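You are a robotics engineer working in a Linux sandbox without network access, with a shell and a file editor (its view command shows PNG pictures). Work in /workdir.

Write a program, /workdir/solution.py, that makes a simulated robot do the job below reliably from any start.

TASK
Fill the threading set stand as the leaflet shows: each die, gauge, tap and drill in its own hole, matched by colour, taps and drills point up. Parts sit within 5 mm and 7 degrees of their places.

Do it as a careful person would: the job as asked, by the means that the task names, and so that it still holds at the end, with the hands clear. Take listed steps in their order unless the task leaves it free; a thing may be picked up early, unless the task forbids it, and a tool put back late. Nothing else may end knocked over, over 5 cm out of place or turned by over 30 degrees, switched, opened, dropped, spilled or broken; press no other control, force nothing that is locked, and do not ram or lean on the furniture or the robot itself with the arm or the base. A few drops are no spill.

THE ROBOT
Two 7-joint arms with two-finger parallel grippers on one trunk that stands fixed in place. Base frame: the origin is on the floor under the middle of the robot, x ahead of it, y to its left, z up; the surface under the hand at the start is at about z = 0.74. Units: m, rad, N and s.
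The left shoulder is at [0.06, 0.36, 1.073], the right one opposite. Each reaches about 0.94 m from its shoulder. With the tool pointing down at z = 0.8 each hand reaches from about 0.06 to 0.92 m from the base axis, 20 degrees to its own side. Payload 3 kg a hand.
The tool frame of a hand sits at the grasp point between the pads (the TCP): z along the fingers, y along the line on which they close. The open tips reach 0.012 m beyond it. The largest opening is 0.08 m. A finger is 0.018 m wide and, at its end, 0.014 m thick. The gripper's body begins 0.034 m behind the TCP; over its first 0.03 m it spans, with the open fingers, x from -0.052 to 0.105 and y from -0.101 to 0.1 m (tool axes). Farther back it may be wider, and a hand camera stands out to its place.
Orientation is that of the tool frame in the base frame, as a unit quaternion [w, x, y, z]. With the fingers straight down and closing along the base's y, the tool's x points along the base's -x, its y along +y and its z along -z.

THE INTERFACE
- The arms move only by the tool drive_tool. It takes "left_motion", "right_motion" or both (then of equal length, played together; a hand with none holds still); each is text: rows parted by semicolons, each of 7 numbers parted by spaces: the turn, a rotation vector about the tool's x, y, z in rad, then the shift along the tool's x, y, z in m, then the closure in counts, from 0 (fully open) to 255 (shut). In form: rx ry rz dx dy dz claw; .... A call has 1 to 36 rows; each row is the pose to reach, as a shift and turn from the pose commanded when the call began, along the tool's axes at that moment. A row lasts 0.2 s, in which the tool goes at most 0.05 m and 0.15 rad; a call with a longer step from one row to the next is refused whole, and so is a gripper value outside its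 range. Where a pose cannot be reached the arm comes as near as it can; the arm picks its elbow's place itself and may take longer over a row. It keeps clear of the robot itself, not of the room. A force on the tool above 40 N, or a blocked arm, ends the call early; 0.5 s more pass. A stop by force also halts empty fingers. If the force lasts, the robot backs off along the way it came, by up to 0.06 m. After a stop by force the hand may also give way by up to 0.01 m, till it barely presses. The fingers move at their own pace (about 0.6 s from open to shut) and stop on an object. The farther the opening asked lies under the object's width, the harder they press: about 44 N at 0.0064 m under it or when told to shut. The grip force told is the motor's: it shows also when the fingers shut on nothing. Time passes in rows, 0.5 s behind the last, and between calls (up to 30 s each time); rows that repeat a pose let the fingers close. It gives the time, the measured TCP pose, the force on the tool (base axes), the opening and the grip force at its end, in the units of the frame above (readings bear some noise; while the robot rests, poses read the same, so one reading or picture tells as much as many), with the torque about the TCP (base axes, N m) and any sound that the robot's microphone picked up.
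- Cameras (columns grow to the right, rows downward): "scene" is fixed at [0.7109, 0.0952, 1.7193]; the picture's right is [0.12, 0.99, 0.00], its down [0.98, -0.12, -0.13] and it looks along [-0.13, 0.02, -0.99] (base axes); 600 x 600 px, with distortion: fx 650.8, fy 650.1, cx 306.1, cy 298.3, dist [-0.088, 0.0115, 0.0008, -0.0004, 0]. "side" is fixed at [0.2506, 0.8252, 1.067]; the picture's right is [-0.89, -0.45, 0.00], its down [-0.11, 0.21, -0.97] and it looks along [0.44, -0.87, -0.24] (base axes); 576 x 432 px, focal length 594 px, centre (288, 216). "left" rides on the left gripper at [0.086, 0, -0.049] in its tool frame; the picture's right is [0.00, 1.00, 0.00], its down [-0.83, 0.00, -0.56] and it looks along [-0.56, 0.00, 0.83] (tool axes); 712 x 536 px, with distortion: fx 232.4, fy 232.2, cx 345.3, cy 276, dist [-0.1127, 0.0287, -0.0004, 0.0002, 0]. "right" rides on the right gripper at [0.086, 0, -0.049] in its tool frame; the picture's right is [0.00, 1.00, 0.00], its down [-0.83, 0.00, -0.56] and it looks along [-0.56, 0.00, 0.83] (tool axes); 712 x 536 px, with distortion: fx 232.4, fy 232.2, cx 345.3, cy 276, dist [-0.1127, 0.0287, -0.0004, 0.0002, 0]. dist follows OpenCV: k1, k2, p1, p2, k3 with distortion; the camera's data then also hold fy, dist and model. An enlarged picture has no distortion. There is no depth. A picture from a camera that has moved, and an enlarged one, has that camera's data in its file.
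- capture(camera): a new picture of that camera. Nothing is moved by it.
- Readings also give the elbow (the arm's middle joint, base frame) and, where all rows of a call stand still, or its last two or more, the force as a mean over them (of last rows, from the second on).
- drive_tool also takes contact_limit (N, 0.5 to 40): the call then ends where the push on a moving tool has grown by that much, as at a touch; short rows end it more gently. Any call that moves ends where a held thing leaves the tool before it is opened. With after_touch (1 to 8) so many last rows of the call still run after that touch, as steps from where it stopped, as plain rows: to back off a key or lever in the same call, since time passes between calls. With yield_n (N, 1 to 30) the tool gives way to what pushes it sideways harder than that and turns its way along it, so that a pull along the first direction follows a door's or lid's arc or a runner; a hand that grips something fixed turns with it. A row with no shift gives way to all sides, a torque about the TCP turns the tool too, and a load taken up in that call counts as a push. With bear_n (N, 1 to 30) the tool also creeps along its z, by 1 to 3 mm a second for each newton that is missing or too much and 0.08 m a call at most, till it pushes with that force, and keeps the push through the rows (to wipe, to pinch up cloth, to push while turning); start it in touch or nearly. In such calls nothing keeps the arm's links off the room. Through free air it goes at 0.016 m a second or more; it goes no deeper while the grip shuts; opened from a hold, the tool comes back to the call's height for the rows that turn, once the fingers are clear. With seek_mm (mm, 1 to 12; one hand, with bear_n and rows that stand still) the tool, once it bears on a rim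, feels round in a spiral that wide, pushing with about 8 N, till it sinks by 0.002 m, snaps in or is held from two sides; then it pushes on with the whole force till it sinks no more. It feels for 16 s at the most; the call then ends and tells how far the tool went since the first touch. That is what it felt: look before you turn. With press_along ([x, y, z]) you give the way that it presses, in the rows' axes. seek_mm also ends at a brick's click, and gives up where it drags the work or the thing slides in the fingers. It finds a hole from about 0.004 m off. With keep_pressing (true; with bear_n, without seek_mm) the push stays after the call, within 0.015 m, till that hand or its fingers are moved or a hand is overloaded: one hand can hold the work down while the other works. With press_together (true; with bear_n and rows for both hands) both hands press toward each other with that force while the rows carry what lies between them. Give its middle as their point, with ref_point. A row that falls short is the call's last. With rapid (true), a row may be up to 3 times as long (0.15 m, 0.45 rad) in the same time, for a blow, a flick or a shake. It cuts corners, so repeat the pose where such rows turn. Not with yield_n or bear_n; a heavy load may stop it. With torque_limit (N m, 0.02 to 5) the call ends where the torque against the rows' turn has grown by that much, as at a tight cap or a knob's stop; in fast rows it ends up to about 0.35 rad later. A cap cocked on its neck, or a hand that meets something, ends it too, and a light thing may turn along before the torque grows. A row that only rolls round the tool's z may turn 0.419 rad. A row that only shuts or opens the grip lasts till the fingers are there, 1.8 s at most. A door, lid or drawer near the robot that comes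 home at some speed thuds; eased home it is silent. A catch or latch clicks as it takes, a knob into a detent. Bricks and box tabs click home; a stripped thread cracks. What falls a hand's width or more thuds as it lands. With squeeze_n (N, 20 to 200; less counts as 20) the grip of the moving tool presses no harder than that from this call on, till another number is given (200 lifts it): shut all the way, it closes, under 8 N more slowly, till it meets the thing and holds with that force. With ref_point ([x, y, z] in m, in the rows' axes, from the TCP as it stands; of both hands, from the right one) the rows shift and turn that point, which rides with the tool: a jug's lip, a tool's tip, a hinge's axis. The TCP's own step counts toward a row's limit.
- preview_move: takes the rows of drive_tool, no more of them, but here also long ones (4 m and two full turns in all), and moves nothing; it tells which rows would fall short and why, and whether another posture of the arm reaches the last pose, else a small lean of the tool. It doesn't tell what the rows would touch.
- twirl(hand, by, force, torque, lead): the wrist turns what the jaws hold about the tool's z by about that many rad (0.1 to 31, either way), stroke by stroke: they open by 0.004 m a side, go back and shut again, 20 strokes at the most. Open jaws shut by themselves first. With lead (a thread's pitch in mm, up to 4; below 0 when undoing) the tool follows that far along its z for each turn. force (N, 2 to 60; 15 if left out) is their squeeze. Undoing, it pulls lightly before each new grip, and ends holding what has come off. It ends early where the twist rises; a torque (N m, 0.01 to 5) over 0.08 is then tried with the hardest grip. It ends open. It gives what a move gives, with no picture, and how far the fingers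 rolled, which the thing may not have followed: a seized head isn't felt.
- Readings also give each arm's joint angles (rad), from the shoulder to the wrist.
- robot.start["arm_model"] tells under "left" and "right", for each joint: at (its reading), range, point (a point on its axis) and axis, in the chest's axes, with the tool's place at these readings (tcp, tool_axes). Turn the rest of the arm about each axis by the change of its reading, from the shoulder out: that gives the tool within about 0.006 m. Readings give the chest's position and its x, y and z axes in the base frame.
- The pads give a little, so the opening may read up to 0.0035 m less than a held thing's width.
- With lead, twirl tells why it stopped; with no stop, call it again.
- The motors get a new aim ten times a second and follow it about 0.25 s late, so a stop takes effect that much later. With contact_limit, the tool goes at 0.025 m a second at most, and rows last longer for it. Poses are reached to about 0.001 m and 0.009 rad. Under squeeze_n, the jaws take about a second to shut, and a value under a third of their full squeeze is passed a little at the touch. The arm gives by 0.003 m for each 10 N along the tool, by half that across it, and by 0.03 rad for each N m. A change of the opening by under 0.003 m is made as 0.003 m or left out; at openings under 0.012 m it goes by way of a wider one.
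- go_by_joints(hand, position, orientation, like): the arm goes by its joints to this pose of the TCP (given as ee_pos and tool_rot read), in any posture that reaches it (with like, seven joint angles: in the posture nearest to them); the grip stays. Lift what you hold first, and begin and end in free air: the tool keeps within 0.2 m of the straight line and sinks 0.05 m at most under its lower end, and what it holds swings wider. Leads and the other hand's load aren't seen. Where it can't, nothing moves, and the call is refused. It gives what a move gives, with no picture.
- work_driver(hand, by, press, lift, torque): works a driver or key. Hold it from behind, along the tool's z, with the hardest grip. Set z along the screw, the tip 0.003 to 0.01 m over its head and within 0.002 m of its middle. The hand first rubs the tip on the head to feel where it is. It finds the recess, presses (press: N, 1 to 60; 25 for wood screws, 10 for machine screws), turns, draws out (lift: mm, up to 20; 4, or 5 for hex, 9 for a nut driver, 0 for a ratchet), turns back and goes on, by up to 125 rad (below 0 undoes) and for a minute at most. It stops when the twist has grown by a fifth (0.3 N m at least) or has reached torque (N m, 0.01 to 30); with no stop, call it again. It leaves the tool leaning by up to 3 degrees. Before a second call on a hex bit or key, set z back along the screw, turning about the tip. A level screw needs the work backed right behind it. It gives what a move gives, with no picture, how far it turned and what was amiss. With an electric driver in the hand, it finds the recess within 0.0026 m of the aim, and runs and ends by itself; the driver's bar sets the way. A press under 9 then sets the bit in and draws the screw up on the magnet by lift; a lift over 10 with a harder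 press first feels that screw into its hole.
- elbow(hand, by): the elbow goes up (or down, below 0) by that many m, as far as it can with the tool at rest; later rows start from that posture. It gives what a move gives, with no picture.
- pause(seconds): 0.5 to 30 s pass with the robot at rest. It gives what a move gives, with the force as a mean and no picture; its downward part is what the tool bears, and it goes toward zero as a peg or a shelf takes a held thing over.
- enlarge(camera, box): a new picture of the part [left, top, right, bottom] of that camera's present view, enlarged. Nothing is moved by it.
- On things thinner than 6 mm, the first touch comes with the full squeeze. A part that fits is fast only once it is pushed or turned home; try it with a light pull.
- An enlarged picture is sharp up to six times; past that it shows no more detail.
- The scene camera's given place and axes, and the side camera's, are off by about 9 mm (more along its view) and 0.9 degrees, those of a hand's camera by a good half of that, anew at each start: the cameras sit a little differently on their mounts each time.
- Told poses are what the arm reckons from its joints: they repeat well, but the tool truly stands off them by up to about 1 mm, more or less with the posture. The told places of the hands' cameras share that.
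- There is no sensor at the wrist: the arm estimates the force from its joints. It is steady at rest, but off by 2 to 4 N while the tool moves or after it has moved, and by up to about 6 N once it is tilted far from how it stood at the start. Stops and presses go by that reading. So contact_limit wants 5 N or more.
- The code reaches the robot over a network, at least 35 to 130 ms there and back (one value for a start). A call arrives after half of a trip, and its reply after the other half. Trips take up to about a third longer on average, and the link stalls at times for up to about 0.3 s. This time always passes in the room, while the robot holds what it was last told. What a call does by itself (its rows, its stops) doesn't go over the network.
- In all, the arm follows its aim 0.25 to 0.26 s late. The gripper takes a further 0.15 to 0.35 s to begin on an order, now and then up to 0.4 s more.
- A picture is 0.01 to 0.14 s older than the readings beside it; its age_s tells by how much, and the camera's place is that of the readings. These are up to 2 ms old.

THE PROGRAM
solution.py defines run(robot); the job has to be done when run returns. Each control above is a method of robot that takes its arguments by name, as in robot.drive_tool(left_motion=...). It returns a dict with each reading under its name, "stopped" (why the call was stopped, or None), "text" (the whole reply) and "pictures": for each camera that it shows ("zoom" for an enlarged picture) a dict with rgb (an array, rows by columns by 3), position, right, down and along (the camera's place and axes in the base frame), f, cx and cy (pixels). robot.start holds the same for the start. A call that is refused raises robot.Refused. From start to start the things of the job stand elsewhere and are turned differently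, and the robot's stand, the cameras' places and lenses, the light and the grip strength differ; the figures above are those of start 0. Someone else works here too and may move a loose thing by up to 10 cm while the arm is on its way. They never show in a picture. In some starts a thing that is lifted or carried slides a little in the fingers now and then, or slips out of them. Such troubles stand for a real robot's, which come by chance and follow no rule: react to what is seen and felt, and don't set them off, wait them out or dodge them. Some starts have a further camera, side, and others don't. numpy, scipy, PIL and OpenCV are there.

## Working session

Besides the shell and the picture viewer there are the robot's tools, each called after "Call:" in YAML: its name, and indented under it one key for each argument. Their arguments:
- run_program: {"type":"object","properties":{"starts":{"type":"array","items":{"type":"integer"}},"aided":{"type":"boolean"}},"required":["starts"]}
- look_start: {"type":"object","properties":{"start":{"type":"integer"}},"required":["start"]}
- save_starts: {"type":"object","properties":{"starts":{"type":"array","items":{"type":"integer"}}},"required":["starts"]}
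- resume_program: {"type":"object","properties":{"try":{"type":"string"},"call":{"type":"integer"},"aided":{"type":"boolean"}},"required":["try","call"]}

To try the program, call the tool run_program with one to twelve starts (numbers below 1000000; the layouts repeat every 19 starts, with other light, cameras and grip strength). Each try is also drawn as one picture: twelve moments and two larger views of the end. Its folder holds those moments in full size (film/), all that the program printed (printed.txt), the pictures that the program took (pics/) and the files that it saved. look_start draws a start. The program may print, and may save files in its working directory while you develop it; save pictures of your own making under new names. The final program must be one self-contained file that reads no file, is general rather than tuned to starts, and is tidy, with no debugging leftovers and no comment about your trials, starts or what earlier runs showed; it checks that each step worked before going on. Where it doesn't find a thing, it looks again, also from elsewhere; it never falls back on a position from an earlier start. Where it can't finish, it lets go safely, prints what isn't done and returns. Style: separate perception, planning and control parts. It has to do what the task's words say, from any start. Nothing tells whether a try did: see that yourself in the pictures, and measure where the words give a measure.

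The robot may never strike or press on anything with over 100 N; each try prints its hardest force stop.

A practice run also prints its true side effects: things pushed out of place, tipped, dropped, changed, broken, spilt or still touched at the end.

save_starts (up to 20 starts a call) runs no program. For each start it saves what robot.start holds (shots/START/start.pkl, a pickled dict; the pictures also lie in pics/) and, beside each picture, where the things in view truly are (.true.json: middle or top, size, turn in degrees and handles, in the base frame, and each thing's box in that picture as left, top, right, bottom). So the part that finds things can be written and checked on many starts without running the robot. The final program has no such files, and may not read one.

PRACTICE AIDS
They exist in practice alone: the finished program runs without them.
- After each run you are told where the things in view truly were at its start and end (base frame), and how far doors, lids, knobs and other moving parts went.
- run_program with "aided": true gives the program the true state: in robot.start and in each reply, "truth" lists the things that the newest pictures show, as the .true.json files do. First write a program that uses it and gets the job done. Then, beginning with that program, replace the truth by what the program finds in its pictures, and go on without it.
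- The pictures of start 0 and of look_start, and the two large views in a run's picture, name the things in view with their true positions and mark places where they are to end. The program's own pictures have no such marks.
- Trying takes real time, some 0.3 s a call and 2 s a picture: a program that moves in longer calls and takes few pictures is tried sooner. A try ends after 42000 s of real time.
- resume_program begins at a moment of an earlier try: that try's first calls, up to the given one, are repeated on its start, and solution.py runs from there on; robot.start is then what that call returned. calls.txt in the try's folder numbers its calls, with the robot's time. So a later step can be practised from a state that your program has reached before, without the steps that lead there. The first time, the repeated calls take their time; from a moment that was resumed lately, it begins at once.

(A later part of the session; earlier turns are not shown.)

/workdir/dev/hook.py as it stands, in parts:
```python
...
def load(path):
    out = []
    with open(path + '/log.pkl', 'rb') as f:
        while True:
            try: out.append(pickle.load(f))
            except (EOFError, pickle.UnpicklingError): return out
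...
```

View /tmp/ec.png

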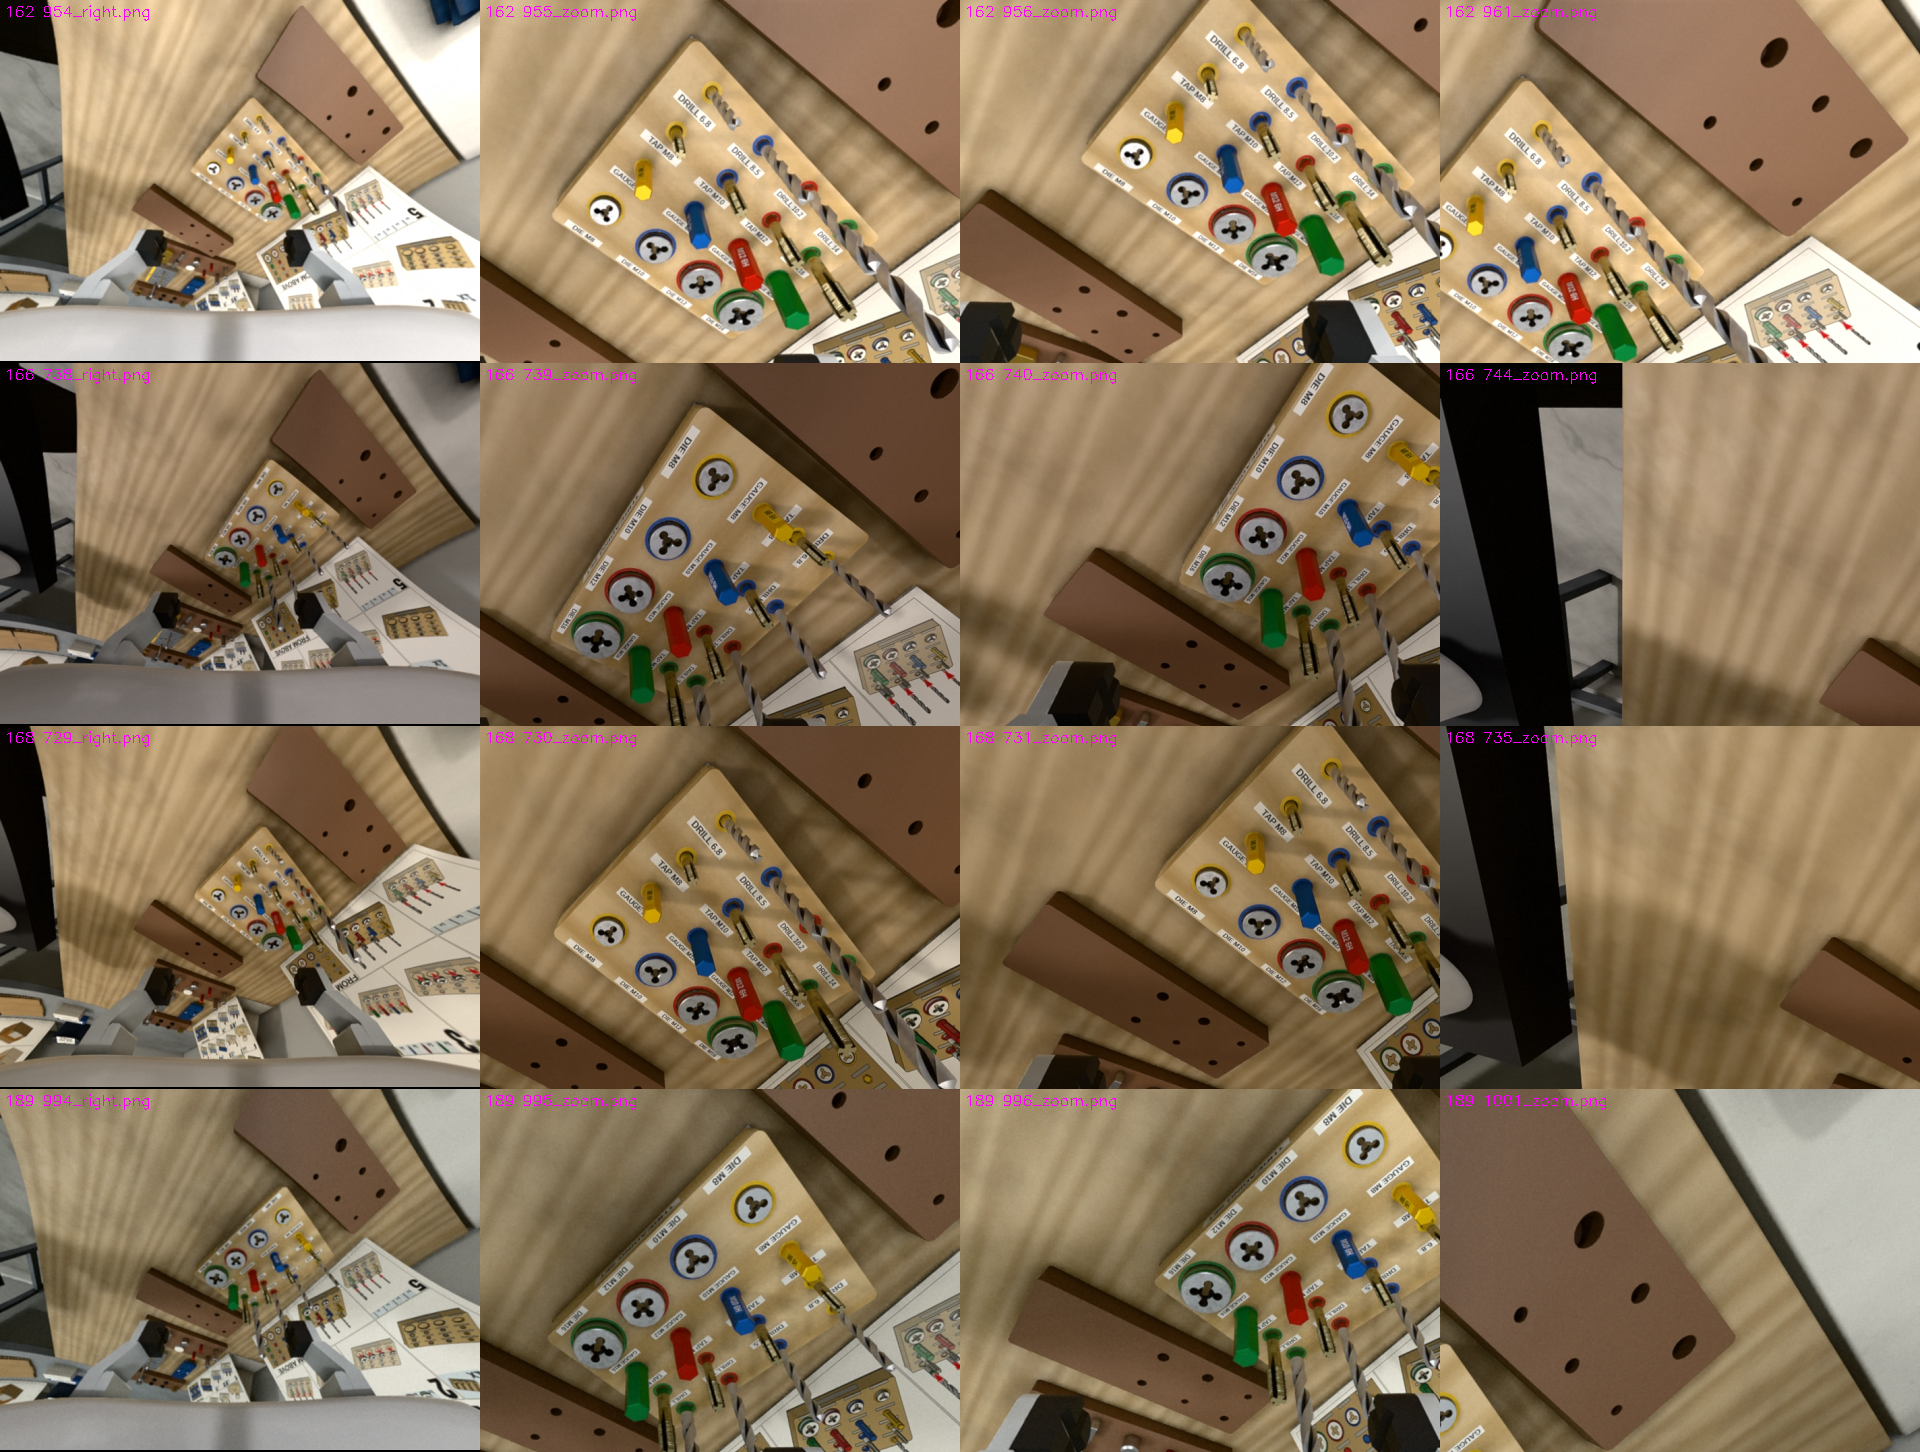

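```bash
cd /workdir; cmp solution.py dev/final_a.py && echo "solution unchanged"; python3 - <<'E'
import sys,cv2,numpy as np
sys.path.insert(0,'dev')
fs=['runs/031_start171/pics/811_zoom.png','runs/031_start171/pics/805_zoom.png','runs/031_start169/pics/733_zoom.png']
ims=[cv2.imread(f) for f in fs]
print([i.shape for i in ims])
cv2.imwrite('/tmp/m.png',np.hstack(ims))
E
```

```text
solution unchanged
[(539, 712, 3), (539, 712, 3), (539, 712, 3)]
```

View /tmp/m.png

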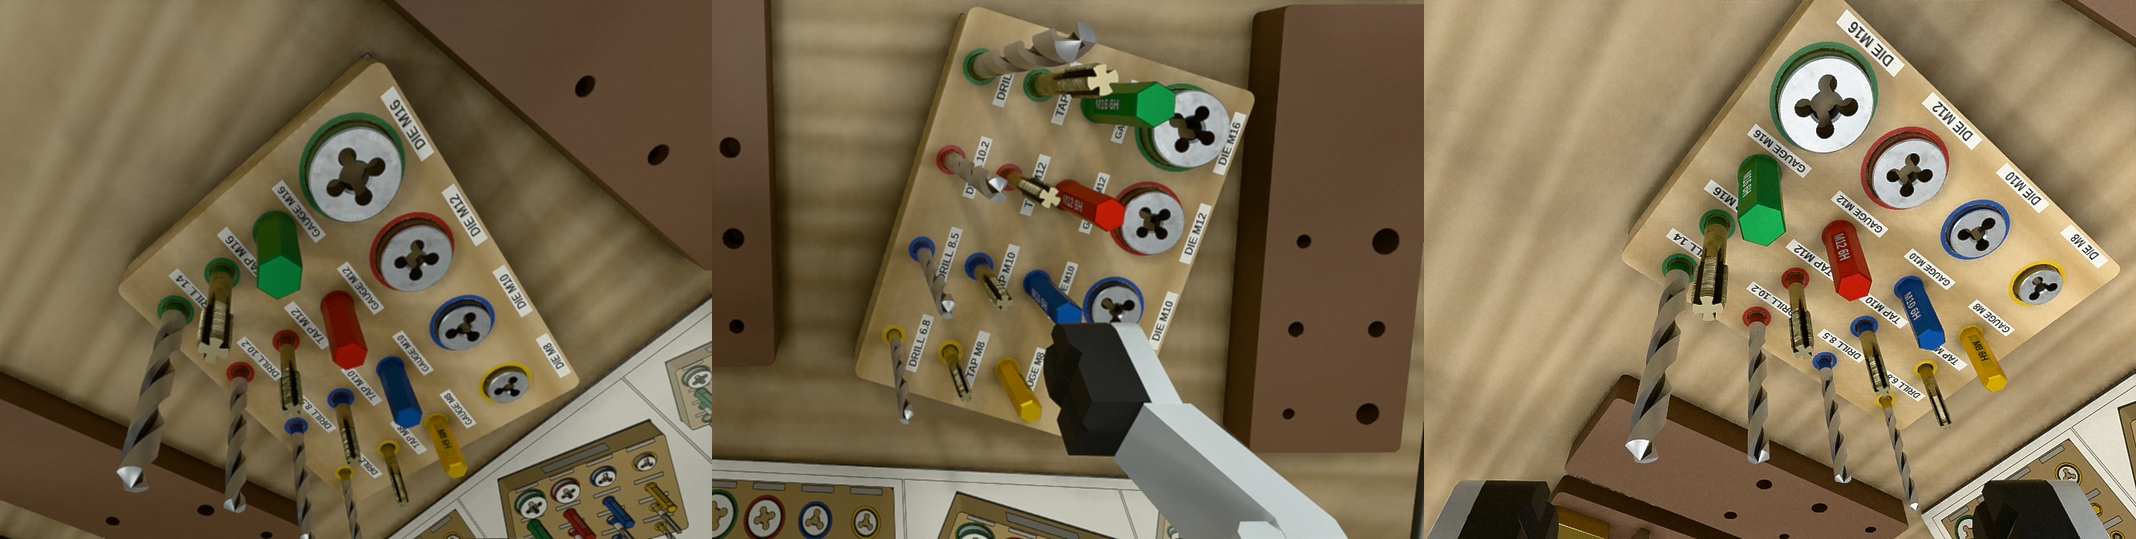

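```bash
cd /workdir; python3 - <<'E'
import json,numpy as np
def ray(f,u,v):
    c=json.load(open(f+'.json'))
    d=np.array(c['along'])+np.array(c['right'])*(u-c['cx'])/c['f']+np.array(c['down'])*(v-c['cy'])/c['f']
    return np.array(c['position']),d/np.linalg.norm(d)
def tri(rs):
    A=sum(np.eye(3)-np.outer(d,d) for p,d in rs); b=sum((np.eye(3)-np.outer(d,d))@p for p,d in rs)
    return np.linalg.solve(A,b)
a='runs/031_start171/pics/811_zoom'; b='runs/031_start171/pics/805_zoom'; c='runs/031_start169/pics/733_zoom'
for n,ra,rb,ta,tb in [('green',(174,311),(979-712,66),(131,478),(1076-712,44)),('red',(239,374),(951-712,160),(236,505),(999-712,186))]:
    R=tri([ray(a,*ra),ray(b,*rb)]); T=tri([ray(a,*ta),ray(b,*tb)]); v=T-R
    print('171',n,'ring',R.round(4),'tip',T.round(4),'height',round(v[2],4),'lean',round(np.degrees(np.arctan2(np.hypot(*v[:2]),v[2])),1))
def height(f,r,t,z0=0.777):
    p,d=ray(f,*r); R=p+d*(z0-p[2])/d[2]
    return tri([ray(f,*t),(R,np.array([0,0,1.]))])[2]-z0
print('one view 171 green,red',height(a,(174,311),(131,478)),height(a,(239,374),(236,505)))
print('one view 169 green,red',height(c,(1678-1424,269),(1641-1424,451)),height(c,(1757-1424,317),(1760-1424,455)))
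E
```

```text
171 green ring [0.5581 0.0835 0.7738] tip [0.5589 0.0843 0.9081] height 0.1343 lean 0.5
171 red ring [0.6137 0.0675 0.7762] tip [0.6134 0.0676 0.8824] height 0.1062 lean 0.2
one view 171 green,red 0.13224874906068917 0.1060830344243161
one view 169 green,red 0.13335635633948928 0.10668268317190654
```

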